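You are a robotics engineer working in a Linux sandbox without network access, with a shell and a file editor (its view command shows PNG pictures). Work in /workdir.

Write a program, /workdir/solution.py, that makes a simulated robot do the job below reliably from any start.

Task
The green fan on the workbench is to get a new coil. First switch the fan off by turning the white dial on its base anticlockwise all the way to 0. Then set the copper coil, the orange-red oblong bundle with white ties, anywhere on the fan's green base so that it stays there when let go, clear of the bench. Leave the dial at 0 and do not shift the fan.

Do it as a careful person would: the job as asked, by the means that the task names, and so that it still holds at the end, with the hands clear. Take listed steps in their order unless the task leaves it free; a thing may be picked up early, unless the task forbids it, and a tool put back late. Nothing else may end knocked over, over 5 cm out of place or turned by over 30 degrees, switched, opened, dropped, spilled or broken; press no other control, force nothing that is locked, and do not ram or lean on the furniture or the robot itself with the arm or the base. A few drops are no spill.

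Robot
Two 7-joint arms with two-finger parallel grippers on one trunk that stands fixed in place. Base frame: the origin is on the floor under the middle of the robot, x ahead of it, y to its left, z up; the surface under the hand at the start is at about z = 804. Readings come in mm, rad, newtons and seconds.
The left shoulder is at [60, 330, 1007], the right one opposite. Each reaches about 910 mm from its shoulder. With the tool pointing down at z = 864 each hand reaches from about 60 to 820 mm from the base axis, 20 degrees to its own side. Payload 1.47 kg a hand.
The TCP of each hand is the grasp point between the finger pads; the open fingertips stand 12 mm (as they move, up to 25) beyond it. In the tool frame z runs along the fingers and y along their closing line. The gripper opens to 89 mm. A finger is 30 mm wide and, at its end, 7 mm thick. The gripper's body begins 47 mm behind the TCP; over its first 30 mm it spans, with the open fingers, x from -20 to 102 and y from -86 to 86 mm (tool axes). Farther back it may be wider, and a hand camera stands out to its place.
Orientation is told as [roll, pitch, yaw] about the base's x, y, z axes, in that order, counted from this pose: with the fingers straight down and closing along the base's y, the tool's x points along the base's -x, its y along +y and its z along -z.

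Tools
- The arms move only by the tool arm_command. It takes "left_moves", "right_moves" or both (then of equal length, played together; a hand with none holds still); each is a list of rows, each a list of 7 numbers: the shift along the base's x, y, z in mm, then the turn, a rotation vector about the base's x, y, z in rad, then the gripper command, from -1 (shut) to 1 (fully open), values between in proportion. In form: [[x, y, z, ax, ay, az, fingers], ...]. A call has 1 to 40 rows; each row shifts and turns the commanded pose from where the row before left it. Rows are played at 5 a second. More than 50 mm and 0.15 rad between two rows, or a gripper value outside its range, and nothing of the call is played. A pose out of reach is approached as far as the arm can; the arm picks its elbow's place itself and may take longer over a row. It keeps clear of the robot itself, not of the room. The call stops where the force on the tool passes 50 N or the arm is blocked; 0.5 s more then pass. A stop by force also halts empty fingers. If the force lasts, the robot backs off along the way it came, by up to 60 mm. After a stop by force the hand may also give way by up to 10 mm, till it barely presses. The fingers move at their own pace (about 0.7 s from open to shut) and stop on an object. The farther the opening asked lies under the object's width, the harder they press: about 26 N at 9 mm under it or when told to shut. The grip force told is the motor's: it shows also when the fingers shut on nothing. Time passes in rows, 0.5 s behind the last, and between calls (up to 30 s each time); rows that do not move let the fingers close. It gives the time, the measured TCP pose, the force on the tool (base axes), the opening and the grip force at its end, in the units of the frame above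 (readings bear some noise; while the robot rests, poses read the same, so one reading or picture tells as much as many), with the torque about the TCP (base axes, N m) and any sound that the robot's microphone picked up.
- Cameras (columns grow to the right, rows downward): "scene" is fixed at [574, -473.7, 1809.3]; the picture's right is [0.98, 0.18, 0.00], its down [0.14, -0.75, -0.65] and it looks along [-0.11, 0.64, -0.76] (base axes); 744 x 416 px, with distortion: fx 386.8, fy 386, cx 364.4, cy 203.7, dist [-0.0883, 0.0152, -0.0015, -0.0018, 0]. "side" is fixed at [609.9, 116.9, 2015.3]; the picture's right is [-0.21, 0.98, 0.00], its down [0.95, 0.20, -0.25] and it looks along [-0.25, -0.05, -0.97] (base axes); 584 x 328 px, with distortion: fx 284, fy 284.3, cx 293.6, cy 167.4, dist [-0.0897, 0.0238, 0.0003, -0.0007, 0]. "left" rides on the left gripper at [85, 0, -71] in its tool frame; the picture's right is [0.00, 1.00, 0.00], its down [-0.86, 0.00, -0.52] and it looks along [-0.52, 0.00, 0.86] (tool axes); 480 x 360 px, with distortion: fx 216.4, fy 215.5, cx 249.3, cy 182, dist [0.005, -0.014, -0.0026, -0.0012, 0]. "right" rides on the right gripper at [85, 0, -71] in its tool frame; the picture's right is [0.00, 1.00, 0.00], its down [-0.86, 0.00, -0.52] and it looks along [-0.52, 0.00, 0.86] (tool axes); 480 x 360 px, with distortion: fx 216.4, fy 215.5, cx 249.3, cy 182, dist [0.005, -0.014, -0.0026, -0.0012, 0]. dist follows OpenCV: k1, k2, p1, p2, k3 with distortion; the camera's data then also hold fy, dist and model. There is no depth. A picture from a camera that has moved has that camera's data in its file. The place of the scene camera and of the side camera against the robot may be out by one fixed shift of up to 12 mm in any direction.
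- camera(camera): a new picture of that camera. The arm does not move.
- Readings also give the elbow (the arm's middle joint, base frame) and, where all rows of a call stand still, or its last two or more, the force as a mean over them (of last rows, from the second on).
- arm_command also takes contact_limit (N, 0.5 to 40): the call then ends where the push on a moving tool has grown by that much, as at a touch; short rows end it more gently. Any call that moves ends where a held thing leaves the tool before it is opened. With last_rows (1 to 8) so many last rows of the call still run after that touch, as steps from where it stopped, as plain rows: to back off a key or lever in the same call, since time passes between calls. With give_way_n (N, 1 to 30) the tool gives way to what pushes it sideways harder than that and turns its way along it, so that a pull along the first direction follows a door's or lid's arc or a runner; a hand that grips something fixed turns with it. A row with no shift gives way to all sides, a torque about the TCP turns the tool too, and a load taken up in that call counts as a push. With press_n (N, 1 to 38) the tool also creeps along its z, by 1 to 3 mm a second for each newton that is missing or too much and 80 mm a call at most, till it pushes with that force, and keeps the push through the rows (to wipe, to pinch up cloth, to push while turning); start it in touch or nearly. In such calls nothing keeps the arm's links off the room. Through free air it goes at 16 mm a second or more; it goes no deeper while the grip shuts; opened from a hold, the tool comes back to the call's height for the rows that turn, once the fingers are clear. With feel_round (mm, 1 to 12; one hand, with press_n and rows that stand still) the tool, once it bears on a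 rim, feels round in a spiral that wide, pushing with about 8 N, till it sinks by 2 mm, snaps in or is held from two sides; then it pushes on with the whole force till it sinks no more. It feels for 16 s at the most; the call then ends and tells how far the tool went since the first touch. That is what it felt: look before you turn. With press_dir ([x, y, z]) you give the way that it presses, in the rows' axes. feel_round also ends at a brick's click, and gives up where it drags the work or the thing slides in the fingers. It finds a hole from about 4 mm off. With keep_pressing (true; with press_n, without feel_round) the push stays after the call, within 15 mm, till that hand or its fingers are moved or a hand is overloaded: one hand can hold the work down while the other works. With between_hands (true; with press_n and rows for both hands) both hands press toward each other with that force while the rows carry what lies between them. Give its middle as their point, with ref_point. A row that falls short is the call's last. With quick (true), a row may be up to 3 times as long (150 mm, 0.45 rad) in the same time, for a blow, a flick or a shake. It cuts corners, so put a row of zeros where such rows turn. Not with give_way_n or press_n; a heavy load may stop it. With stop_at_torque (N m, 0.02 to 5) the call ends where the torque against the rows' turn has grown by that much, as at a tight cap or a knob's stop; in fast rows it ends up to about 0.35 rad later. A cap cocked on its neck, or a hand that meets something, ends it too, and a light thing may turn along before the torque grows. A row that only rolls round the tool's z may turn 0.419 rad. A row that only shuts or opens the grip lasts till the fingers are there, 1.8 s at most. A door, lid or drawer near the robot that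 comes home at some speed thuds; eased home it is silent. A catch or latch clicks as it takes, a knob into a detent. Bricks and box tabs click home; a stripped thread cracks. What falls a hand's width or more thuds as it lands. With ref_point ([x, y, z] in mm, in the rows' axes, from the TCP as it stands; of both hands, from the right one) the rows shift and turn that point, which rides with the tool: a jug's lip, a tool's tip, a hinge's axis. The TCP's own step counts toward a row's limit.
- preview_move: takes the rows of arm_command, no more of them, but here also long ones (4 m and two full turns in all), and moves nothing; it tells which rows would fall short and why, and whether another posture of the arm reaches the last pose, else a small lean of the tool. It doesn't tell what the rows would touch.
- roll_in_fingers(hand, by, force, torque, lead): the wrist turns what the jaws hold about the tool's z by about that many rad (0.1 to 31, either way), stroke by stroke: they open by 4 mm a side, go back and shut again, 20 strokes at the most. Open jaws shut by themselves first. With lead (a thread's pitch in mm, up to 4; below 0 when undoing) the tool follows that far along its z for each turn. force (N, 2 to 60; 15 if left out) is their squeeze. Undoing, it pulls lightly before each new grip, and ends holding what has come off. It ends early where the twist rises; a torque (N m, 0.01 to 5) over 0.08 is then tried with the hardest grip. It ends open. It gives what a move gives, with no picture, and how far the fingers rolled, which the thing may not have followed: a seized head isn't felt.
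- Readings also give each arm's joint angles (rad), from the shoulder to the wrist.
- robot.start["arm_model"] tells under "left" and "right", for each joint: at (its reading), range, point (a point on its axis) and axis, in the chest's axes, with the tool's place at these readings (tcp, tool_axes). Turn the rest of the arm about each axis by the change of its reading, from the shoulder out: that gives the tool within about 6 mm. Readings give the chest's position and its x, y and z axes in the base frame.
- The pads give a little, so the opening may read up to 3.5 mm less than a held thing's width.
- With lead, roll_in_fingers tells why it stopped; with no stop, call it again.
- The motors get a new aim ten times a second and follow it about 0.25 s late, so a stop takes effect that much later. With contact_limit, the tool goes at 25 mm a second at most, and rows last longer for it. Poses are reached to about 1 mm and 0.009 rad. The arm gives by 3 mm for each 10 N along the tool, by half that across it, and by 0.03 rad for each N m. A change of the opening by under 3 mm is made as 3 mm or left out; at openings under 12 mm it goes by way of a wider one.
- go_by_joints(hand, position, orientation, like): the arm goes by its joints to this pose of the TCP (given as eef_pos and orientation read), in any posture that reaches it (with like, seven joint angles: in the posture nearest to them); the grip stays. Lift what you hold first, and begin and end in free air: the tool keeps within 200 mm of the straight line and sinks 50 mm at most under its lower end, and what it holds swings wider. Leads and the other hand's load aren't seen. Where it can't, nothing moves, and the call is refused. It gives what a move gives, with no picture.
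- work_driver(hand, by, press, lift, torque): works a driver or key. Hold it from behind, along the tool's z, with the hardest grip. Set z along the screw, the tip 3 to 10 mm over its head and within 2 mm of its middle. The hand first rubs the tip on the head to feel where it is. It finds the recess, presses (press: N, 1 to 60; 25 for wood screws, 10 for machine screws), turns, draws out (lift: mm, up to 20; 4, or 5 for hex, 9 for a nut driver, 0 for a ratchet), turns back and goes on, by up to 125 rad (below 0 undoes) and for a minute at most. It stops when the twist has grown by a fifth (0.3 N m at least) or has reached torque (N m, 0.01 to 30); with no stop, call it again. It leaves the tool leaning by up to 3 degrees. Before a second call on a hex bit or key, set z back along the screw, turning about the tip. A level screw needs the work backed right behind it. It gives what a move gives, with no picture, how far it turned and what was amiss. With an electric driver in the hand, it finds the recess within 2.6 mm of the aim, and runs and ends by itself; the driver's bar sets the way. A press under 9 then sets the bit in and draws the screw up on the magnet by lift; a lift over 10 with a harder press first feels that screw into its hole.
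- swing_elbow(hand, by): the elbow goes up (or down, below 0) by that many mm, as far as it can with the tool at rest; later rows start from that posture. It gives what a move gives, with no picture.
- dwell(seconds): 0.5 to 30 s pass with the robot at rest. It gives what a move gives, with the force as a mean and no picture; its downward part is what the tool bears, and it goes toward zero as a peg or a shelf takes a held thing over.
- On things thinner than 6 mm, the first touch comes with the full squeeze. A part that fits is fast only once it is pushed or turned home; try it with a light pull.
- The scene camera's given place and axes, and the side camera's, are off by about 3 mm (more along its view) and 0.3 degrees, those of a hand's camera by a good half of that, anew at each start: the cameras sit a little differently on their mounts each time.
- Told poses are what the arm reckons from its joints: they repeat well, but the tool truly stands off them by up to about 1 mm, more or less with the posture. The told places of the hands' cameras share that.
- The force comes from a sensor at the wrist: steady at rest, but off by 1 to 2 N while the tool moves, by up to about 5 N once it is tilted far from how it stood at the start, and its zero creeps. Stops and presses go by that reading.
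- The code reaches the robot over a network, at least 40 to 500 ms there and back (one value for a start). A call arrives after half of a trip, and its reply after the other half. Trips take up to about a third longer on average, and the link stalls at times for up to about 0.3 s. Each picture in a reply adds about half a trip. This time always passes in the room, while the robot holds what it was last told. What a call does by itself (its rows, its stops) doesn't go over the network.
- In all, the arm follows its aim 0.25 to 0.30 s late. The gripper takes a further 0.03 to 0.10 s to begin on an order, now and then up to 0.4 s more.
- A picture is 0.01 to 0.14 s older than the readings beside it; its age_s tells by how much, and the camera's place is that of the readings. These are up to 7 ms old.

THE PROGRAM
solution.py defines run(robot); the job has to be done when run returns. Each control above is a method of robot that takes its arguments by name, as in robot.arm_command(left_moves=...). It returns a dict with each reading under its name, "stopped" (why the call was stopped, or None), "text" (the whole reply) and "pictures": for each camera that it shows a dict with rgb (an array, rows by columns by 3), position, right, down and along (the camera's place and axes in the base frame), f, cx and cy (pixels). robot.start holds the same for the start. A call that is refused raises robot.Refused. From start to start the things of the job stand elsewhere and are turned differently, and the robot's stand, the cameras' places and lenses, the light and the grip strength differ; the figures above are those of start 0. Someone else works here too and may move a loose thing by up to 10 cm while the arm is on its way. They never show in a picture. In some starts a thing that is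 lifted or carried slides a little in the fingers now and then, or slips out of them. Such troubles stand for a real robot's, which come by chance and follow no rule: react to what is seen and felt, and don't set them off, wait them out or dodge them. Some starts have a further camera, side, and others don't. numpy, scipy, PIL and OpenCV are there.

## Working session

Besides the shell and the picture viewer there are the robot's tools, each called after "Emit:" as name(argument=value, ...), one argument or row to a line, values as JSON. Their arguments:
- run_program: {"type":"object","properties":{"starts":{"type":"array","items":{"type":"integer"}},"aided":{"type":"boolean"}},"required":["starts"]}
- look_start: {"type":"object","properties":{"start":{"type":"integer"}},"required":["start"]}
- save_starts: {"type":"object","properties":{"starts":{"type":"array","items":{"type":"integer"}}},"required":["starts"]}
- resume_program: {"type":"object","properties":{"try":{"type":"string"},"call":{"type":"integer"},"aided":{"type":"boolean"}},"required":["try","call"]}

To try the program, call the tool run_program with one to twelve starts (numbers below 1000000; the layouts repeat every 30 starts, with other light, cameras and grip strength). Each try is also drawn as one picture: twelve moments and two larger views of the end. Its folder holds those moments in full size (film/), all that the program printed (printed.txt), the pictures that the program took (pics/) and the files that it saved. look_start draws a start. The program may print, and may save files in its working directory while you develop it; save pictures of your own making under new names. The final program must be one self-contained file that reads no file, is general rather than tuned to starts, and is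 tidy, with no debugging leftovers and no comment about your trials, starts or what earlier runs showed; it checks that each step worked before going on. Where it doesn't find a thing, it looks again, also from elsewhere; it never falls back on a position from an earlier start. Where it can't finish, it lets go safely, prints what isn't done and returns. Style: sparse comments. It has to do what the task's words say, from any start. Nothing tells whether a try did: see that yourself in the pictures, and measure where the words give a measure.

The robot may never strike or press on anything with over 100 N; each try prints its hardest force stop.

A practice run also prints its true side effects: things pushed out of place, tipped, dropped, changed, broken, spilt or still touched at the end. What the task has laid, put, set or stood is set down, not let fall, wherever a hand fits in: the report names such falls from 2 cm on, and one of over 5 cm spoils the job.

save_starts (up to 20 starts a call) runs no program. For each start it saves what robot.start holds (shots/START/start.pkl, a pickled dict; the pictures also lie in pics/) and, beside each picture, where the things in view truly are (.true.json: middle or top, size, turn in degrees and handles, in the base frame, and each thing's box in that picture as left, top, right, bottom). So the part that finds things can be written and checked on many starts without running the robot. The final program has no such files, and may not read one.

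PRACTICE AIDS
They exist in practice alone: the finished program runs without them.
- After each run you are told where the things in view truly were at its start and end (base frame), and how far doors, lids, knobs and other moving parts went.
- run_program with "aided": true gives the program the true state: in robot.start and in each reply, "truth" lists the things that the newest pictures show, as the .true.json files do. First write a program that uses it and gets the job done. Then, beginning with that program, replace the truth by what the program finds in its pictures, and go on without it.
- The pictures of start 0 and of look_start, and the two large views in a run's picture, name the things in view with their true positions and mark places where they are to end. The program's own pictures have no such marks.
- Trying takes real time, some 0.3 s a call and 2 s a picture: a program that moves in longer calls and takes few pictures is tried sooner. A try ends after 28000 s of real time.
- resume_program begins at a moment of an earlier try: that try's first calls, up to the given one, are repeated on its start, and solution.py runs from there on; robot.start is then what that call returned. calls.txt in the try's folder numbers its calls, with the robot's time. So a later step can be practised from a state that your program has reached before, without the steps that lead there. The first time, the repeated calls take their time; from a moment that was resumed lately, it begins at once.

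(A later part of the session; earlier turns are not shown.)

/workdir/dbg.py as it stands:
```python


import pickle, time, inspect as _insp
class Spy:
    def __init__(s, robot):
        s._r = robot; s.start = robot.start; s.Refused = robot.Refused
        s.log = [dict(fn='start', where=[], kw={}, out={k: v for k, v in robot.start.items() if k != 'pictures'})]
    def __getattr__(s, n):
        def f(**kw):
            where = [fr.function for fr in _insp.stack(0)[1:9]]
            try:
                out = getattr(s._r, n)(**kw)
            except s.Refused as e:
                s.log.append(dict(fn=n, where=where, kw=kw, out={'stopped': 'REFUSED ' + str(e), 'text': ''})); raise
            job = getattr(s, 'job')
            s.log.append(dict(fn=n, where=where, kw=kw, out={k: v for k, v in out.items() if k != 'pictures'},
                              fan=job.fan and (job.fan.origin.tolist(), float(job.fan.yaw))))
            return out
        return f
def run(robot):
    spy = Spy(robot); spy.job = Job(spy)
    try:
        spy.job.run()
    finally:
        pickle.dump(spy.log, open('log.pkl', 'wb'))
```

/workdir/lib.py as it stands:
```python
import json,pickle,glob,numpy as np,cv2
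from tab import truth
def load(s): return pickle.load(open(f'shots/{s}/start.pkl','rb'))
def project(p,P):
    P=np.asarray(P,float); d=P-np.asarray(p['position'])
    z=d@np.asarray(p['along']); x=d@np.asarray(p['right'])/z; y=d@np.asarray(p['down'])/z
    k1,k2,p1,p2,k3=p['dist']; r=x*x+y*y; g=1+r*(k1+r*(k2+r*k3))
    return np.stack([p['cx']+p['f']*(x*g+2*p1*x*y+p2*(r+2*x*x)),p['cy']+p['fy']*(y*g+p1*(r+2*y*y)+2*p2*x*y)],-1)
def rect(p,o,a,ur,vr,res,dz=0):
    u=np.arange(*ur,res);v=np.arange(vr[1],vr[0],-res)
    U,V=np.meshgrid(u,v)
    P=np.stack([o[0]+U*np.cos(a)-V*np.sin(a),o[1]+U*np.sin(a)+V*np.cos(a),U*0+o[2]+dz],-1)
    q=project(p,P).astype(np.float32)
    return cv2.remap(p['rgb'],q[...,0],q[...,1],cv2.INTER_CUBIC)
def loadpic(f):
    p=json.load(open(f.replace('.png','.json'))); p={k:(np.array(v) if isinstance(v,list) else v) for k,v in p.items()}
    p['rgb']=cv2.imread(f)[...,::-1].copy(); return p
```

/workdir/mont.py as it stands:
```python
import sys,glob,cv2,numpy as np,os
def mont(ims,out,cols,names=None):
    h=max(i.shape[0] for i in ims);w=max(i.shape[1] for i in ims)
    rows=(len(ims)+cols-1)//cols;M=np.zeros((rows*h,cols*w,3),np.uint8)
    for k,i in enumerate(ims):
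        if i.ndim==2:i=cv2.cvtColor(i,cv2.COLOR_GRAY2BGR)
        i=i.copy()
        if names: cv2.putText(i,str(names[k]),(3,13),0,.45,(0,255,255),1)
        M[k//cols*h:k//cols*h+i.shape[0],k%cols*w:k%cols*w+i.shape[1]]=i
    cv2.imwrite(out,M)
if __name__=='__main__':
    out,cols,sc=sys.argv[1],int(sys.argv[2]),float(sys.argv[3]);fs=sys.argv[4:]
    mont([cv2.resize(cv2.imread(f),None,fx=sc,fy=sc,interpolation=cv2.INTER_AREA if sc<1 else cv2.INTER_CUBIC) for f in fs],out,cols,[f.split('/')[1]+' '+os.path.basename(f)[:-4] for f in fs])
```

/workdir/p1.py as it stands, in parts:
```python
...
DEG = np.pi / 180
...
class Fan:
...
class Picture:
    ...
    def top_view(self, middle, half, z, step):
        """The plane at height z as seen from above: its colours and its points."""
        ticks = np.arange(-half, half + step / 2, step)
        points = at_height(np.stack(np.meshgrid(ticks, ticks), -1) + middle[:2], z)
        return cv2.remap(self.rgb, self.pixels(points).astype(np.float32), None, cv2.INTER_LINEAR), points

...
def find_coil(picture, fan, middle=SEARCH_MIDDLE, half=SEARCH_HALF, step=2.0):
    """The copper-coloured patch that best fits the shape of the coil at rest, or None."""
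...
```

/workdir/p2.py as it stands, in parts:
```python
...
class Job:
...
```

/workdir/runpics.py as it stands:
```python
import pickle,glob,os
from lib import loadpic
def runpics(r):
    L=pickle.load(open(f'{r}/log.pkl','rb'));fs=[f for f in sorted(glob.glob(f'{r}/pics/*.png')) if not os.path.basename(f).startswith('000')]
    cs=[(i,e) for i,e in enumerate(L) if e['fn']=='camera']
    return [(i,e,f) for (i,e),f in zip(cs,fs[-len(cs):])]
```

Emit:
run_program(
  starts=[300,301,302,303,304,305,306,307,308,309],
)

```text
start 300: the program ran to its end; ended at 128 s after 78 calls; force stops 0; side effects: none; picture: runs/017_start300/film.png
truly, at the start (base frame, mm): fan speed dial middle [495.0, 110.0, 874.0], turned to 80.0 degrees (shut 0.0, open 120.0); copper coil middle [455.0, -141.0, 825.0], turned -69.0 degrees; floor fan middle [543.0, 160.0, 1007.0], turned 111.0 degrees; fan rotor middle [641.0, 188.0, 1342.0], turned to 45489.0 degrees (shut 0.0, open 360.0); fan head middle [663.0, 256.0, 1310.0], turned to -0.2 degrees (shut 0.0, open -24.0)
truly, at the end (base frame, mm): fan speed dial middle [495.0, 110.0, 874.0], turned to 0.0 degrees (shut 0.0, open 120.0); copper coil middle [539.0, 162.0, 883.0], turned -111.0 degrees; floor fan middle [543.0, 160.0, 1007.0], turned 111.0 degrees; fan rotor middle [641.0, 188.0, 1342.0], turned to 261124.6 degrees (shut 0.0, open 360.0); fan head middle [663.0, 256.0, 1310.0], turned to -0.2 degrees (shut 0.0, open -24.0)
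truly, parts that move: fan speed dial turns from 0 (shut) to 120 (open) degrees: 80 at the start, 0 to 80 on the way, 0 at the end; fan rotor turns from 0 (shut) to 360 (open) degrees: 45489 at the start, 45489 to 261125 on the way, 261125 at the end; fan head turns from 0 (shut) to -24 (open) degrees: -0.2 at the start, -0.2 to -0.2 on the way, -0.2 at the end; left bench drawer slides from 0 (shut) to 320 (open) mm: 0 at the start, 0 to 0 on the way, 0 at the end
Setback: the coil is not between the fingers
The dial is at 0.
The coil lies on the fan's base.

start 301: the program ran to its end; ended at 88 s after 52 calls; force stops 0; side effects: none; picture: runs/017_start301/film.png
truly, at the start (base frame, mm): fan speed dial middle [572.0, 83.0, 860.0], turned to 80.0 degrees (shut 0.0, open 120.0); copper coil middle [317.0, -44.0, 811.0], turned 137.0 degrees; floor fan middle [624.0, 129.0, 993.0], turned 107.0 degrees; fan rotor middle [723.0, 150.0, 1328.0], turned to 44766.7 degrees (shut 0.0, open 360.0)
truly, at the end (base frame, mm): fan speed dial middle [572.0, 82.0, 860.0], turned to 0.0 degrees (shut 0.0, open 120.0); copper coil middle [622.0, 130.0, 869.0], turned -115.0 degrees; floor fan middle [624.0, 129.0, 993.0], turned 107.0 degrees
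truly, parts that move: fan speed dial turns from 0 (shut) to 120 (open) degrees: 80 at the start, 0 to 80 on the way, 0 at the end; fan rotor turns from 0 (shut) to 360 (open) degrees: 44766.7 at the start, 44766.7 to 257562 on the way, 257562 at the end; left bench drawer slides from 0 (shut) to 320 (open) mm: 0 at the start, 0 to 0 on the way, 0 at the end; fan head turns from 0 (shut) to -24 (open) degrees: -0.2 at the start, -0.2 to -0.2 on the way, -0.2 at the end; middle bench drawer slides from 0 (shut) to 320 (open) mm: 0 at the start, 0 to 0 on the way, 0 at the end
The dial is at 0.
The coil lies on the fan's base.

start 302: the program ran to its end; ended at 95 s after 51 calls; force stops 0; side effects: none; picture: runs/017_start302/film.png
truly, at the start (base frame, mm): fan speed dial middle [607.0, 127.0, 868.0], turned to 80.0 degrees (shut 0.0, open 120.0); copper coil middle [362.0, -21.0, 819.0], turned -172.0 degrees; floor fan middle [675.0, 144.0, 1001.0], turned 80.0 degrees
truly, at the end (base frame, mm): fan speed dial middle [607.0, 127.0, 868.0], turned to 0.0 degrees (shut 0.0, open 120.0); copper coil middle [671.0, 148.0, 877.0], turned -142.0 degrees; floor fan middle [675.0, 144.0, 1001.0], turned 80.0 degrees
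truly, parts that move: fan speed dial turns from 0 (shut) to 120 (open) degrees: 80 at the start, 0 to 80 on the way, 0 at the end; left bench drawer slides from 0 (shut) to 320 (open) mm: 0 at the start, 0 to 0 on the way, 0 at the end; fan rotor turns from 0 (shut) to 360 (open) degrees: 87197.6 at the start, 87197.6 to 286718 on the way, 286718 at the end; fan head turns from 0 (shut) to -24 (open) degrees: -0.2 at the start, -0.2 to -0.2 on the way, -0.2 at the end
The dial is at 0.
The coil lies on the fan's base.

start 303: the program ran to its end; ended at 207 s after 127 calls; force stops 0; side effects: none; picture: runs/017_start303/film.png
truly, at the start (base frame, mm): fan speed dial middle [518.0, 105.0, 859.0], turned to 80.0 degrees (shut 0.0, open 120.0); copper coil middle [450.0, -133.0, 810.0], turned -29.0 degrees; floor fan middle [580.0, 137.0, 992.0], turned 93.0 degrees; fan rotor middle [681.0, 133.0, 1327.0], turned to 44887.0 degrees (shut 0.0, open 360.0); fan head middle [723.0, 190.0, 1295.0], turned to -0.2 degrees (shut 0.0, open -24.0)
truly, at the end (base frame, mm): fan speed dial middle [518.0, 105.0, 859.0], turned to 0.0 degrees (shut 0.0, open 120.0); copper coil middle [576.0, 140.0, 868.0], turned 51.0 degrees; floor fan middle [580.0, 137.0, 992.0], turned 93.0 degrees
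truly, parts that move: fan speed dial turns from 0 (shut) to 120 (open) degrees: 80 at the start, -0 to 80 on the way, 0 at the end; fan rotor turns from 0 (shut) to 360 (open) degrees: 44887 at the start, 44887 to 276952 on the way, 276952 at the end; fan head turns from 0 (shut) to -24 (open) degrees: -0.2 at the start, -0.2 to -0.2 on the way, -0.2 at the end; left bench drawer slides from 0 (shut) to 320 (open) mm: 0 at the start, 0 to 0 on the way, 0 at the end; middle bench drawer slides from 0 (shut) to 320 (open) mm: 0 at the start, 0 to 0 on the way, 0 at the end
Setback: the coil slid in the fingers
Setback: the coil is not between the fingers
Setback: stopped in row 7 (left hand): the held thing left the tool; the commanded pose is now the measured one
The dial is at 0.
The coil lies on the fan's base.

start 304: the program ran to its end; ended at 99 s after 55 calls; force stops 0; side effects: none; picture: runs/017_start304/film.png
truly, at the start (base frame, mm): fan speed dial middle [676.0, -65.0, 859.0], turned to 80.0 degrees (shut 0.0, open 120.0); copper coil middle [360.0, -155.0, 810.0], turned 115.0 degrees; floor fan middle [728.0, -19.0, 992.0], turned 107.0 degrees
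truly, at the end (base frame, mm): fan speed dial middle [676.0, -65.0, 859.0], turned to 0.0 degrees (shut 0.0, open 120.0); copper coil middle [724.0, -16.0, 868.0], turned 65.0 degrees; floor fan middle [728.0, -19.0, 992.0], turned 107.0 degrees
truly, parts that move: fan speed dial turns from 0 (shut) to 120 (open) degrees: 80 at the start, 0 to 80 on the way, 0 at the end; left bench drawer slides from 0 (shut) to 320 (open) mm: 0 at the start, 0 to 0 on the way, 0 at the end; fan head turns from 0 (shut) to -24 (open) degrees: -0.2 at the start, -0.2 to -0.2 on the way, -0.2 at the end; fan rotor turns from 0 (shut) to 360 (open) degrees: 265551 at the start, 265551 to 265551 on the way, 265551 at the end
The dial is at 0.
The coil lies on the fan's base.

start 305: the program ran to its end; ended at 160 s after 96 calls; force stops 0; side effects: none; picture: runs/017_start305/film.png
truly, at the start (base frame, mm): fan speed dial middle [526.0, 159.0, 873.0], turned to 80.0 degrees (shut 0.0, open 120.0); copper coil middle [470.0, -137.0, 825.0], turned 166.0 degrees; floor fan middle [586.0, 195.0, 1006.0], turned 96.0 degrees; fan rotor middle [687.0, 196.0, 1342.0], turned to 45428.8 degrees (shut 0.0, open 360.0)
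truly, at the end (base frame, mm): fan speed dial middle [526.0, 159.0, 873.0], turned to 0.0 degrees (shut 0.0, open 120.0); copper coil middle [582.0, 197.0, 883.0], turned -126.0 degrees; floor fan middle [586.0, 195.0, 1006.0], turned 96.0 degrees; fan rotor middle [687.0, 196.0, 1342.0], turned to 282491.8 degrees (shut 0.0, open 360.0)
truly, parts that move: fan speed dial turns from 0 (shut) to 120 (open) degrees: 80 at the start, 0 to 80 on the way, 0 at the end; fan rotor turns from 0 (shut) to 360 (open) degrees: 45428.8 at the start, 45428.8 to 282492 on the way, 282492 at the end; left bench drawer slides from 0 (shut) to 320 (open) mm: 0 at the start, 0 to 0 on the way, 0 at the end; fan head turns from 0 (shut) to -24 (open) degrees: -0.2 at the start, -0.2 to -0.2 on the way, -0.2 at the end; middle bench drawer slides from 0 (shut) to 320 (open) mm: 0 at the start, 0 to 0 on the way, 0 at the end
Setback: the coil is not between the fingers
Setback: stopped in row 4 (left hand): the held thing left the tool; the commanded pose is now the measured one
The dial is at 0.
The coil lies on the fan's base.

start 306: the program ran to its end; ended at 117 s after 53 calls; force stops 0; side effects: none; picture: runs/017_start306/film.png
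truly, at the start (base frame, mm): fan speed dial middle [588.0, 228.0, 860.0], turned to 80.0 degrees (shut 0.0, open 120.0); copper coil middle [460.0, -3.0, 811.0], turned -73.0 degrees; floor fan middle [654.0, 250.0, 993.0], turned 83.0 degrees
truly, at the end (base frame, mm): fan speed dial middle [588.0, 228.0, 860.0], turned to 0.0 degrees (shut 0.0, open 120.0); copper coil middle [650.0, 256.0, 869.0], turned -139.0 degrees; floor fan middle [654.0, 250.0, 993.0], turned 83.0 degrees
truly, parts that move: fan speed dial turns from 0 (shut) to 120 (open) degrees: 80 at the start, 0 to 80 on the way, 0 at the end; left bench drawer slides from 0 (shut) to 320 (open) mm: 0 at the start, 0 to 0 on the way, 0 at the end; fan rotor turns from 0 (shut) to 360 (open) degrees: 101159 at the start, 101159 to 320438 on the way, 320438 at the end; fan head turns from 0 (shut) to -24 (open) degrees: -0.2 at the start, -0.2 to -0.2 on the way, -0.2 at the end
The dial is at 0.
The coil lies on the fan's base.

start 307: the program ran to its end; ended at 92 s after 54 calls; force stops 0; side effects: none; picture: runs/017_start307/film.png
truly, at the start (base frame, mm): fan speed dial middle [659.0, 28.0, 871.0], turned to 80.0 degrees (shut 0.0, open 120.0); copper coil middle [359.0, -105.0, 822.0], turned 169.0 degrees; floor fan middle [720.0, 59.0, 1004.0], turned 92.0 degrees
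truly, at the end (base frame, mm): fan speed dial middle [659.0, 28.0, 871.0], turned to 0.0 degrees (shut 0.0, open 120.0); copper coil middle [717.0, 62.0, 880.0], turned -129.0 degrees; floor fan middle [720.0, 59.0, 1004.0], turned 92.0 degrees
truly, parts that move: fan speed dial turns from 0 (shut) to 120 (open) degrees: 80 at the start, 0 to 80 on the way, 0 at the end; left bench drawer slides from 0 (shut) to 320 (open) mm: 0 at the start, 0 to 0 on the way, 0 at the end; fan rotor turns from 0 (shut) to 360 (open) degrees: 90266.8 at the start, 90266.8 to 263122 on the way, 263122 at the end; fan head turns from 0 (shut) to -24 (open) degrees: -0.2 at the start, -0.2 to -0.2 on the way, -0.2 at the end; middle bench drawer slides from 0 (shut) to 320 (open) mm: 0 at the start, 0 to 0 on the way, 0 at the end
The dial is at 0.
The coil lies on the fan's base.

start 308: the program ran to its end; ended at 89 s after 55 calls; force stops 0; side effects: none; picture: runs/017_start308/film.png
truly, at the start (base frame, mm): fan speed dial middle [558.0, 122.0, 861.0], turned to 80.0 degrees (shut 0.0, open 120.0); copper coil middle [384.0, -109.0, 812.0], turned -137.0 degrees; floor fan middle [619.0, 156.0, 994.0], turned 94.0 degrees; fan rotor middle [720.0, 154.0, 1329.0], turned to 45248.2 degrees (shut 0.0, open 360.0)
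truly, at the end (base frame, mm): fan speed dial middle [558.0, 122.0, 861.0], turned to 0.0 degrees (shut 0.0, open 120.0); copper coil middle [613.0, 160.0, 870.0], turned -128.0 degrees; floor fan middle [619.0, 156.0, 994.0], turned 94.0 degrees
truly, parts that move: fan speed dial turns from 0 (shut) to 120 (open) degrees: 80 at the start, -0 to 80 on the way, 0 at the end; fan rotor turns from 0 (shut) to 360 (open) degrees: 45248.2 at the start, 45248.2 to 250444 on the way, 250444 at the end; left bench drawer slides from 0 (shut) to 320 (open) mm: 0 at the start, 0 to 0 on the way, 0 at the end; fan head turns from 0 (shut) to -24 (open) degrees: -0.2 at the start, -0.2 to -0.2 on the way, -0.2 at the end; middle bench drawer slides from 0 (shut) to 320 (open) mm: 0 at the start, 0 to 0 on the way, 0 at the end
The dial is at 0.
The coil lies on the fan's base.

start 309: the program ran to its end; ended at 106 s after 55 calls; force stops 0; side effects: none; picture: runs/017_start309/film.png
truly, at the start (base frame, mm): fan speed dial middle [480.0, 161.0, 870.0], turned to 80.0 degrees (shut 0.0, open 120.0); copper coil middle [388.0, -132.0, 821.0], turned 175.0 degrees; floor fan middle [531.0, 208.0, 1003.0], turned 107.0 degrees; fan rotor middle [630.0, 229.0, 1338.0], turned to 45970.5 degrees (shut 0.0, open 360.0); fan head middle [657.0, 295.0, 1306.0], turned to -0.2 degrees (shut 0.0, open -24.0)
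truly, at the end (base frame, mm): fan speed dial middle [480.0, 161.0, 870.0], turned to 0.0 degrees (shut 0.0, open 120.0); copper coil middle [529.0, 210.0, 879.0], turned -115.0 degrees; floor fan middle [531.0, 208.0, 1003.0], turned 107.0 degrees; fan rotor middle [630.0, 229.0, 1338.0], turned to 295953.8 degrees (shut 0.0, open 360.0); fan head middle [657.0, 295.0, 1306.0], turned to -0.2 degrees (shut 0.0, open -24.0)
truly, parts that move: fan speed dial turns from 0 (shut) to 120 (open) degrees: 80 at the start, 0 to 80 on the way, 0 at the end; fan rotor turns from 0 (shut) to 360 (open) degrees: 45970.5 at the start, 45970.5 to 295954 on the way, 295954 at the end; fan head turns from 0 (shut) to -24 (open) degrees: -0.2 at the start, -0.2 to -0.2 on the way, -0.2 at the end; left bench drawer slides from 0 (shut) to 320 (open) mm: 0 at the start, 0 to 0 on the way, 0 at the end; middle bench drawer slides from 0 (shut) to 320 (open) mm: 0 at the start, 0 to 0 on the way, 0 at the end
The dial is at 0.
The coil lies on the fan's base.
```

```bash
cd /workdir && python audit.py '017*' && python - <<'EOF'
from p1 import *
from runpics import *
from mont import mont
np.set_printoptions(suppress=True,precision=1,linewidth=170)
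ims=[];lab=[]
for r in ('runs/017_start300','runs/017_start303','runs/017_start305'):
    L=pickle.load(open(f'{r}/log.pkl','rb'))
    P=runpics(r)
    for k,(i,e,f) in enumerate(P):
        if e['where'][1]=='reach_round_coil' and 'let_go' in L[i+1]['where']:
            print(r,i,[ (x['fn'],x['where'][1],x['out'].get('left_eef_pos'),x['out'].get('stopped')) for x in L[i-4:i+1]])
            for kk in (k-2,k-1,k):
                ims.append(cv2.resize(cv2.imread(P[kk][2]),(480,360))); lab.append(f'{r[5:]} {P[kk][0]}')
mont(ims,'v/a.png',3,lab)
EOF
```

```text
017_start300 n79 t128 Fmax 3.1@68 |l Tz-0.06 |l Fz-1.8
     ['the coil is not between the fingers']
017_start301 n53 t88 Fmax 2.8@40 |l Tz-0.03 |l Fz-1.8
017_start302 n52 t95 Fmax 2.6@37 |l Tz-0.07 |l Fz-1.9
017_start303 n128 t207 Fmax 3.2@119 |l Tz-0.04 STOP@91 |l Fz-1.8
     ['the coil slid in the fingers', 'the coil is not between the fingers', 'stopped in row 7 (left hand): the held thing left t']
017_start304 n56 t99 Fmax 3.7@45 |l Tz-0.05 |l Fz-1.7
017_start305 n97 t160 Fmax 2.4@61 |l Tz-0.08 STOP@63 |l Fz-1.9
     ['the coil is not between the fingers', 'stopped in row 4 (left hand): the held thing left t']
017_start306 n54 t117 Fmax 3.5@43 |l Tz-0.06 |l Fz-3.1
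017_start307 n55 t92 Fmax 3.4@40 |l Tz-0.07 |l Fz-1.2
017_start308 n56 t89 Fmax 3.2@41 |l Tz-0.06 |l Fz-2.9
017_start309 n56 t106 Fmax 3.2@43 |l Tz-0.02 |l Fz-3.1
runs/017_start300 40 [('arm_command', 'move', [413.4, -155.4, 907.6], None), ('camera', 'measure_coil', None, None), ('arm_command', 'grip', [412.8, -155.4, 907.0], None), ('arm_command', 'feel', [448.6, -141.5, 838.8], None), ('camera', 'reach_round_coil', None, None)]
runs/017_start303 68 [('camera', 'measure_coil', None, None), ('arm_command', 'grip', [470.3, -94.8, 891.8], None), ('arm_command', 'feel', [456.2, -118.2, 843.8], "stopped in row 16 (left hand): the force on the tool changed by as much as was asked; the commanded pose now lies on the row's line, as far along as the tool got"), ('arm_command', 'move', [457.0, -117.5, 845.7], None), ('camera', 'reach_round_coil', None, None)]
runs/017_start305 38 [('arm_command', 'move', [480.4, -92.5, 906.1], None), ('camera', 'measure_coil', None, None), ('arm_command', 'grip', [480.5, -92.6, 906.2], None), ('arm_command', 'feel', [471.1, -130.2, 838.9], None), ('camera', 'reach_round_coil', None, None)]
```

View /workdir/v/a.png

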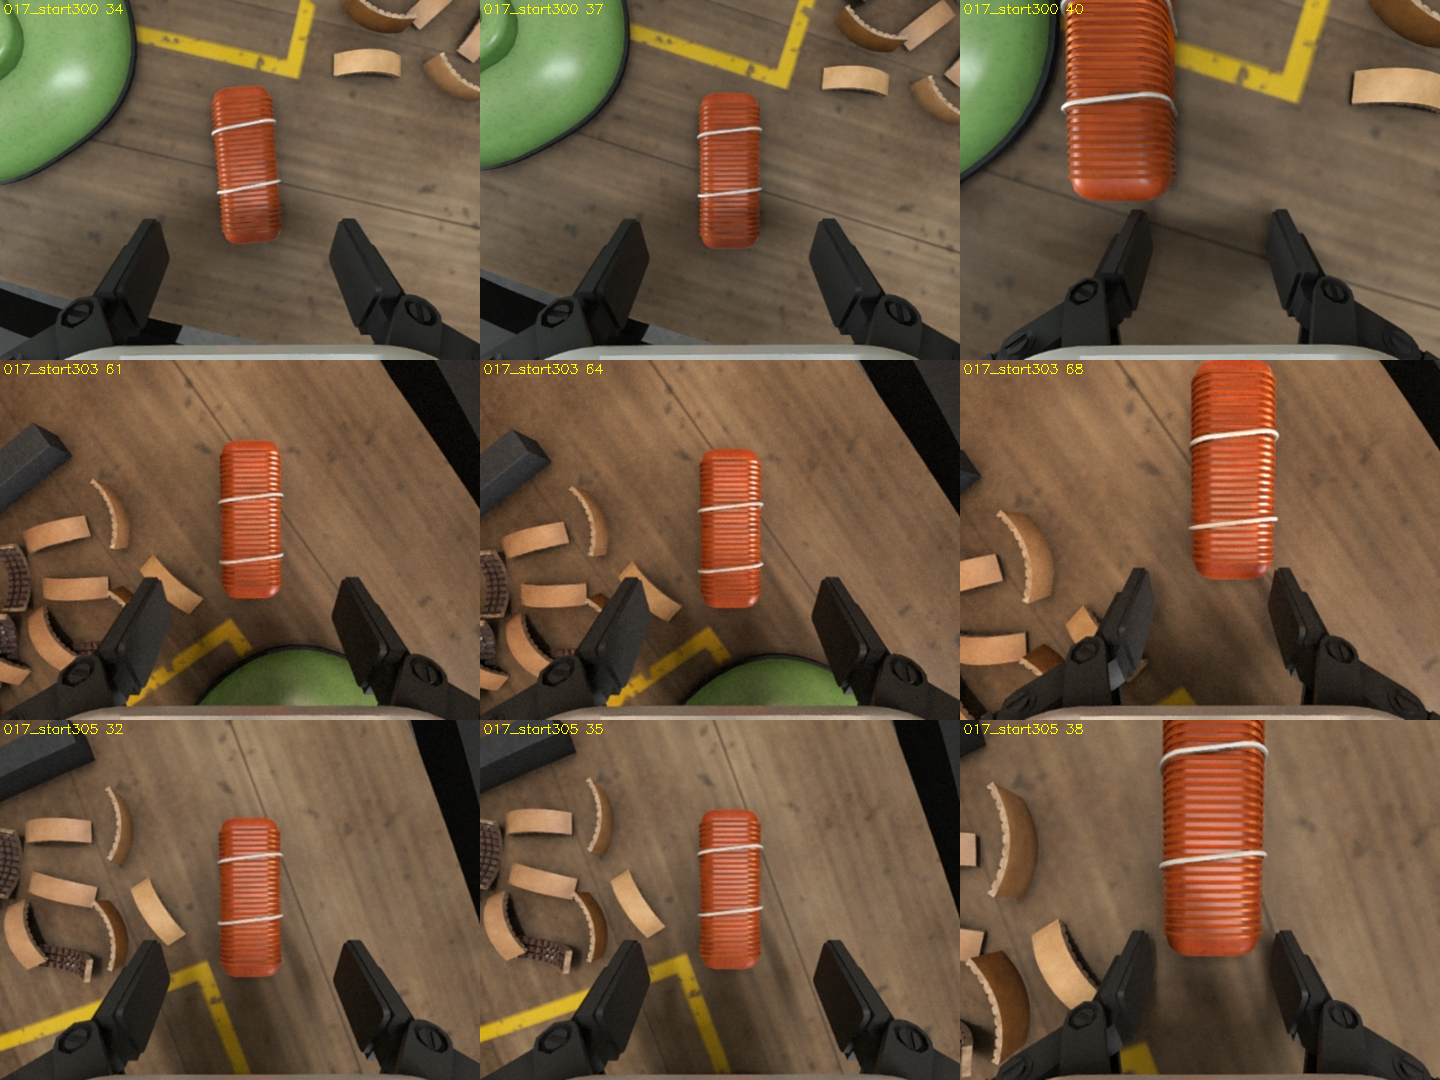

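```bash
cd /workdir && python - <<'EOF'
from p1 import *
from runpics import *
from mont import mont
np.set_printoptions(suppress=True,precision=1,linewidth=170)
ims=[];lab=[]
for r in ('runs/017_start300','runs/017_start303','runs/017_start305'):
    L=pickle.load(open(f'{r}/log.pkl','rb'))
    P=runpics(r)
    for k,(i,e,f) in enumerate(P):
        if 'reach_round_coil' in e['where'][1:3] and e['where'][1]!='search':
            fan=Fan(np.array(e['fan'][0]),e['fan'][1]);p=Picture(loadpic(f))
            c=find_coil(p,fan,p.position,260,1.)
            print(r[5:],i,e['where'][1],c and (c.middle,round(c.yaw/DEG),round(c.misfit,1)))
            if '303' in r:
                rgb,pts=p.top_view(np.array([440,-130]),150,fan.bench+3,0.75)
                ims.append(np.uint8(rgb[::-1,:,::-1]*255));lab.append(f'{i}')
mont(ims,'v/a.png',5,lab)
EOF
```

```text
017_start300 34 measure_coil (array([ 456.2, -138.7,  824.9]), 21, np.float64(0.5))
017_start300 37 measure_coil (array([ 455.2, -138.6,  824.9]), 21, np.float64(0.6))
017_start300 40 reach_round_coil (array([518.9, -65.5, 824.9]), 20, np.float64(0.6))
017_start300 58 measure_coil (array([518.5, -65. , 824.9]), 21, np.float64(0.7))
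017_start300 61 measure_coil (array([519.5, -64.4, 824.9]), 20, np.float64(0.7))
017_start300 64 reach_round_coil (array([516.8, -65.8, 824.9]), 20, np.float64(0.4))
017_start303 32 measure_coil (array([ 448.2, -134.8,  809.7]), 61, np.float64(0.6))
017_start303 35 reach_round_coil (array([ 449.3, -132.5,  809.7]), 61, np.float64(0.4))
017_start303 57 measure_coil (array([ 450.5, -129.7,  809.7]), 60, np.float64(0.6))
017_start303 61 measure_coil (array([ 447.3, -135. ,  809.7]), 60, np.float64(0.6))
017_start303 64 measure_coil (array([ 447. , -135.6,  809.7]), 60, np.float64(0.6))
017_start303 68 reach_round_coil (array([ 405.7, -180.6,  809.7]), 60, np.float64(0.7))
017_start303 84 measure_coil (array([ 406.4, -179.2,  809.7]), 60, np.float64(0.6))
017_start303 87 reach_round_coil (array([ 407.8, -177.1,  809.7]), 60, np.float64(0.3))
017_start303 107 measure_coil (array([ 414.2, -145.5,  809.7]), 67, np.float64(0.6))
017_start303 110 measure_coil (array([ 413.8, -145.9,  809.7]), 67, np.float64(0.6))
017_start303 113 reach_round_coil (array([ 414.8, -143.6,  809.7]), 67, np.float64(0.5))
017_start305 32 measure_coil (array([ 469.5, -137.6,  824.3]), 76, np.float64(0.5))
017_start305 35 measure_coil (array([ 469.7, -137. ,  824.3]), 76, np.float64(0.6))
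017_start305 38 reach_round_coil (array([ 451.4, -205. ,  824.3]), 76, np.float64(0.4))
017_start305 53 measure_coil (array([ 452.2, -202.4,  824.3]), 76, np.float64(0.6))
017_start305 56 measure_coil (array([ 452.5, -202.3,  824.3]), 76, np.float64(0.6))
017_start305 59 reach_round_coil (array([ 452.7, -199.8,  824.3]), 76, np.float64(0.4))
017_start305 79 measure_coil (array([ 458.2, -171.1,  824.3]), 84, np.float64(0.5))
017_start305 82 reach_round_coil (array([ 458.5, -168. ,  824.3]), 84, np.float64(0.4))
```

View /workdir/v/a.png

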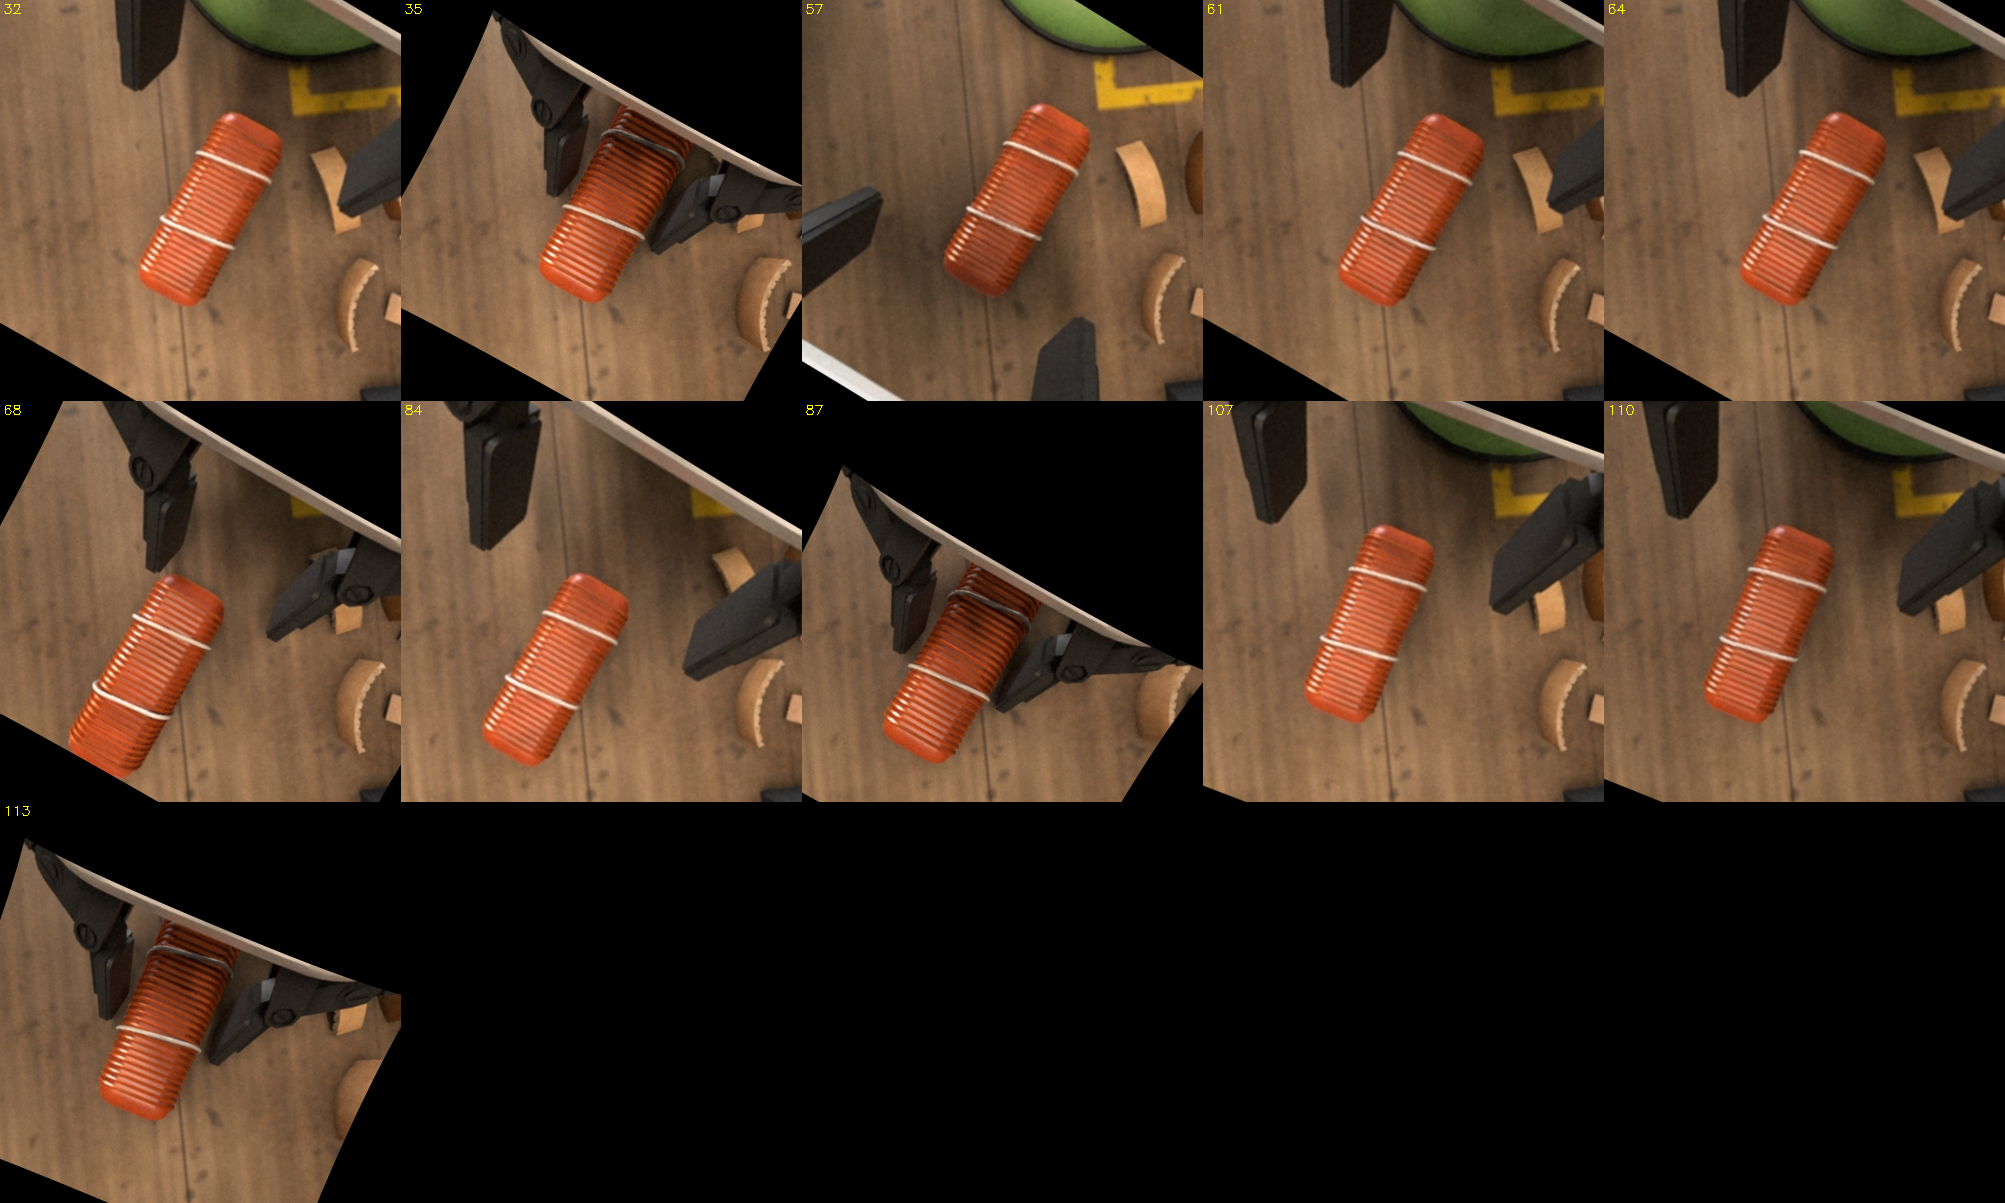

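```bash
cd /workdir && cat varB.py && cat > varC.py <<'EOF'


_search = Job.search
def search(self, find, name):
    n = [0]
    done = self.__dict__.setdefault('_done', set())
    def f(pictures):
        n[0] += 1
        found = find(pictures)
        if name not in done:
            hands = [p for p, c in zip(pictures, self.robot.start['pictures']) if c in ('left', 'right')]
            h = find(hands)
            print(name, n[0], bool(found), 'hands only:', h and np.round(getattr(h, 'origin', getattr(h, 'middle', None))))
            if n[0] < 5:
                return None
            done.add(name)
        return found
    return _search(self, f, name)
Job.search = search
EOF
cat p1.py p2.py varC.py dbg.py > solution.py
```

```text
_carry = Job.carry_coil
STATE = {'n': 0}
def carry(self, hold, place, yaw):
    STATE['n'] += 1
    if STATE['n'] > 1:
        return _carry(self, hold, place, yaw)
    x = [t for t in self.robot.start['truth'] if t['name'] == 'fan speed dial'][0]['centre'][0]
    table = {621: 60, 607: 90, 518: 120, 480: 145, 530: 165, 542: 185, 458: 35, 584: 200}
    d = table[min(table, key=lambda k: abs(k - x))]
    start = self.arm.pose; end = self.arm.unwound(hold.laying(place, yaw, 0))
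    f = d / norm(place[:2] - hold.coil.middle[:2])
    _carry(self, hold, place + f * (hold.coil.middle - place), end[3] + f * (start[3] - end[3]))
    raise Trouble('TEST set down at %d' % d)
Job.carry_coil = carry
```

Emit:
run_program(
  starts=[9,4,6,0],
  aided=true,
)

```text
start 9: the program ran to its end; ended at 170 s after 147 calls; force stops 0; side effects: none; picture: runs/018_start9/film.png
truly, at the start (base frame, mm): fan speed dial middle [480.0, 161.0, 868.0], turned to 80.0 degrees (shut 0.0, open 120.0); copper coil middle [388.0, -132.0, 819.0], turned 175.0 degrees; floor fan middle [531.0, 208.0, 1001.0], turned 107.0 degrees; fan rotor middle [630.0, 229.0, 1336.0], turned to 45970.5 degrees (shut 0.0, open 360.0); fan head middle [657.0, 295.0, 1304.0], turned to -0.2 degrees (shut 0.0, open -24.0)
truly, at the end (base frame, mm): fan speed dial middle [480.0, 161.0, 868.0], turned to 0.0 degrees (shut 0.0, open 120.0); copper coil middle [526.0, 211.0, 877.0], turned -115.0 degrees; floor fan middle [531.0, 208.0, 1001.0], turned 107.0 degrees; fan rotor middle [630.0, 229.0, 1336.0], turned to 314016.1 degrees (shut 0.0, open 360.0); fan head middle [657.0, 295.0, 1304.0], turned to -0.2 degrees (shut 0.0, open -24.0)
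truly, parts that move: fan speed dial turns from 0 (shut) to 120 (open) degrees: 80 at the start, 0 to 80 on the way, 0 at the end; fan rotor turns from 0 (shut) to 360 (open) degrees: 45970.5 at the start, 45970.5 to 314016 on the way, 314016 at the end; fan head turns from 0 (shut) to -24 (open) degrees: -0.2 at the start, -0.2 to -0.2 on the way, -0.2 at the end; left bench drawer slides from 0 (shut) to 320 (open) mm: 0 at the start, 0 to 0 on the way, 0 at the end; middle bench drawer slides from 0 (shut) to 320 (open) mm: 0 at the start, 0 to 0 on the way, 0 at the end
fan 1 True hands only: [483. 164. 861.]
fan 2 True hands only: [483. 164. 858.]
fan 3 True hands only: [476. 160. 860.]
fan 4 True hands only: [483. 163. 858.]
fan 5 True hands only: [489. 168. 852.]
coil 1 True hands only: [ 384. -129.  819.]
coil 2 True hands only: [ 390. -133.  819.]
coil 3 True hands only: [ 390. -133.  819.]
coil 4 True hands only: [ 382. -132.  819.]
coil 5 True hands only: [ 390. -132.  819.]
Setback: stopped in row 5 (left hand): the held thing left the tool; the commanded pose is now the measured one
Setback: stopped in row 9 (left hand): the held thing left the tool; the commanded pose is now the measured one
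The dial is at 0.
The coil lies on the fan's base.

start 4: the program ran to its end; ended at 130 s after 102 calls; force stops 0; side effects: none; picture: runs/018_start4/film.png
truly, at the start (base frame, mm): fan speed dial middle [737.0, 81.0, 874.0], turned to 80.0 degrees (shut 0.0, open 120.0); copper coil middle [421.0, -9.0, 826.0], turned 115.0 degrees; floor fan middle [789.0, 127.0, 1007.0], turned 107.0 degrees
truly, at the end (base frame, mm): fan speed dial middle [737.0, 81.0, 874.0], turned to 0.0 degrees (shut 0.0, open 120.0); copper coil middle [786.0, 129.0, 884.0], turned 65.0 degrees; floor fan middle [789.0, 127.0, 1007.0], turned 107.0 degrees
truly, parts that move: fan speed dial turns from 0 (shut) to 120 (open) degrees: 80 at the start, -0 to 80.2 on the way, 0 at the end; left bench drawer slides from 0 (shut) to 320 (open) mm: 0 at the start, 0 to 0 on the way, 0 at the end; fan head turns from 0 (shut) to -24 (open) degrees: -0.2 at the start, -0.2 to -0.2 on the way, -0.2 at the end; fan rotor turns from 0 (shut) to 360 (open) degrees: 334357 at the start, 334357 to 334357 on the way, 334357 at the end
fan 1 True hands only: [746.  81. 869.]
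fan 2 True hands only: [746.  81. 869.]
fan 3 True hands only: [745.  80. 868.]
fan 4 True hands only: [756.  76. 860.]
fan 5 True hands only: [749.  81. 866.]
coil 1 True hands only: [420. -10. 826.]
coil 2 True hands only: [420. -10. 826.]
coil 3 True hands only: [427. -12. 826.]
coil 4 True hands only: [426. -13. 826.]
coil 5 True hands only: [424. -12. 826.]
The dial is at 0.
The coil lies on the fan's base.

start 6: the program ran to its end; ended at 151 s after 99 calls; force stops 0; side effects: none; picture: runs/018_start6/film.png
truly, at the start (base frame, mm): fan speed dial middle [588.0, 228.0, 869.0], turned to 80.0 degrees (shut 0.0, open 120.0); copper coil middle [460.0, -3.0, 820.0], turned -73.0 degrees; floor fan middle [654.0, 250.0, 1002.0], turned 83.0 degrees
truly, at the end (base frame, mm): fan speed dial middle [588.0, 228.0, 869.0], turned to 0.0 degrees (shut 0.0, open 120.0); copper coil middle [649.0, 257.0, 878.0], turned -139.0 degrees; floor fan middle [654.0, 250.0, 1002.0], turned 83.0 degrees
truly, parts that move: fan speed dial turns from 0 (shut) to 120 (open) degrees: 80 at the start, 0 to 80 on the way, 0 at the end; left bench drawer slides from 0 (shut) to 320 (open) mm: 0 at the start, 0 to 0 on the way, 0 at the end; fan rotor turns from 0 (shut) to 360 (open) degrees: 188281 at the start, 188281 to 399482 on the way, 399482 at the end; fan head turns from 0 (shut) to -24 (open) degrees: -0.2 at the start, -0.2 to -0.2 on the way, -0.2 at the end
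fan 1 True hands only: [586. 220. 863.]
fan 2 True hands only: [586. 220. 863.]
fan 3 True hands only: [596. 220. 860.]
fan 4 True hands only: [585. 220. 865.]
fan 5 True hands only: [593. 225. 854.]
coil 1 True hands only: [455.  -9. 821.]
coil 2 True hands only: [455.  -9. 821.]
coil 3 True hands only: [455.  -7. 821.]
coil 4 True hands only: [456.  -8. 821.]
coil 5 True hands only: [456.  -7. 821.]
The dial is at 0.
The coil lies on the fan's base.

start 0: the program ran to its end; ended at 165 s after 98 calls; force stops 0; side effects: none; picture: runs/018_start0/film.png
truly, at the start (base frame, mm): fan speed dial middle [495.0, 110.0, 870.0], turned to 80.0 degrees (shut 0.0, open 120.0); copper coil middle [455.0, -141.0, 822.0], turned -69.0 degrees; floor fan middle [543.0, 160.0, 1003.0], turned 111.0 degrees; fan rotor middle [641.0, 188.0, 1339.0], turned to 44766.7 degrees (shut 0.0, open 360.0); fan head middle [663.0, 256.0, 1307.0], turned to -0.2 degrees (shut 0.0, open -24.0)
truly, at the end (base frame, mm): fan speed dial middle [495.0, 110.0, 870.0], turned to 0.0 degrees (shut 0.0, open 120.0); copper coil middle [540.0, 162.0, 880.0], turned -111.0 degrees; floor fan middle [543.0, 160.0, 1003.0], turned 111.0 degrees; fan rotor middle [641.0, 188.0, 1339.0], turned to 439082.5 degrees (shut 0.0, open 360.0); fan head middle [663.0, 256.0, 1307.0], turned to -0.2 degrees (shut 0.0, open -24.0)
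truly, parts that move: fan speed dial turns from 0 (shut) to 120 (open) degrees: 80 at the start, 0 to 80.1 on the way, 0 at the end; fan rotor turns from 0 (shut) to 360 (open) degrees: 44766.7 at the start, 44766.7 to 439082 on the way, 439082 at the end; fan head turns from 0 (shut) to -24 (open) degrees: -0.2 at the start, -0.2 to -0.2 on the way, -0.2 at the end; left bench drawer slides from 0 (shut) to 320 (open) mm: 0 at the start, 0 to 0 on the way, 0 at the end
fan 1 True hands only: [494. 108. 868.]
fan 2 True hands only: [494. 108. 868.]
fan 3 True hands only: [500. 104. 860.]
fan 4 True hands only: [497. 110. 869.]
fan 5 True hands only: [495. 109. 872.]
coil 1 True hands only: [ 455. -145.  822.]
coil 2 True hands only: [ 455. -145.  822.]
coil 3 True hands only: [ 455. -145.  822.]
coil 4 True hands only: [ 455. -145.  822.]
coil 5 True hands only: [ 455. -145.  822.]
The dial is at 0.
The coil lies on the fan's base.
```

```bash
cd /workdir && python audit.py '018*' | grep -v "^    " | cut -c1-250; cat p1.py p2.py varB.py dbg.py > solution.py
```

```text
018_start0 n99 t165 Fmax 2.8@88 |l Tz-0.07 err[ 0.2  0.3 -0.3] d-0.0 |l Fz-1.5 rel[0. 0. 0.] tilt1>0 at[68.4  0.3 18.3]
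018_start4 n103 t130 Fmax 4.2@87 |l Tz-0.07 err[ 0.1 -0.3 -0.4] d-0.0 |l Fz-1.0 rel[ 0.  0. -1.] tilt1>0 at[68.7 -0.2 18.4]
018_start6 n100 t151 Fmax 5.8@86 |l Tz-0.07 err[ 0.9  0.6 -0.4] d-0.0 |l Fz-3.1 rel[ 1.  0. -2.] tilt1>0 at[66.3  4.4 17.4]
018_start9 n148 t170 Fmax 3.2@89 |l Tz-0.02 err[-0.3  1.1 -0.1] d-0.0 STOP@91 STOP@114 |l Fz-2.9 rel[ 1.  0. -1.] tilt0>0 at[67.3  1.7 18.1]
```

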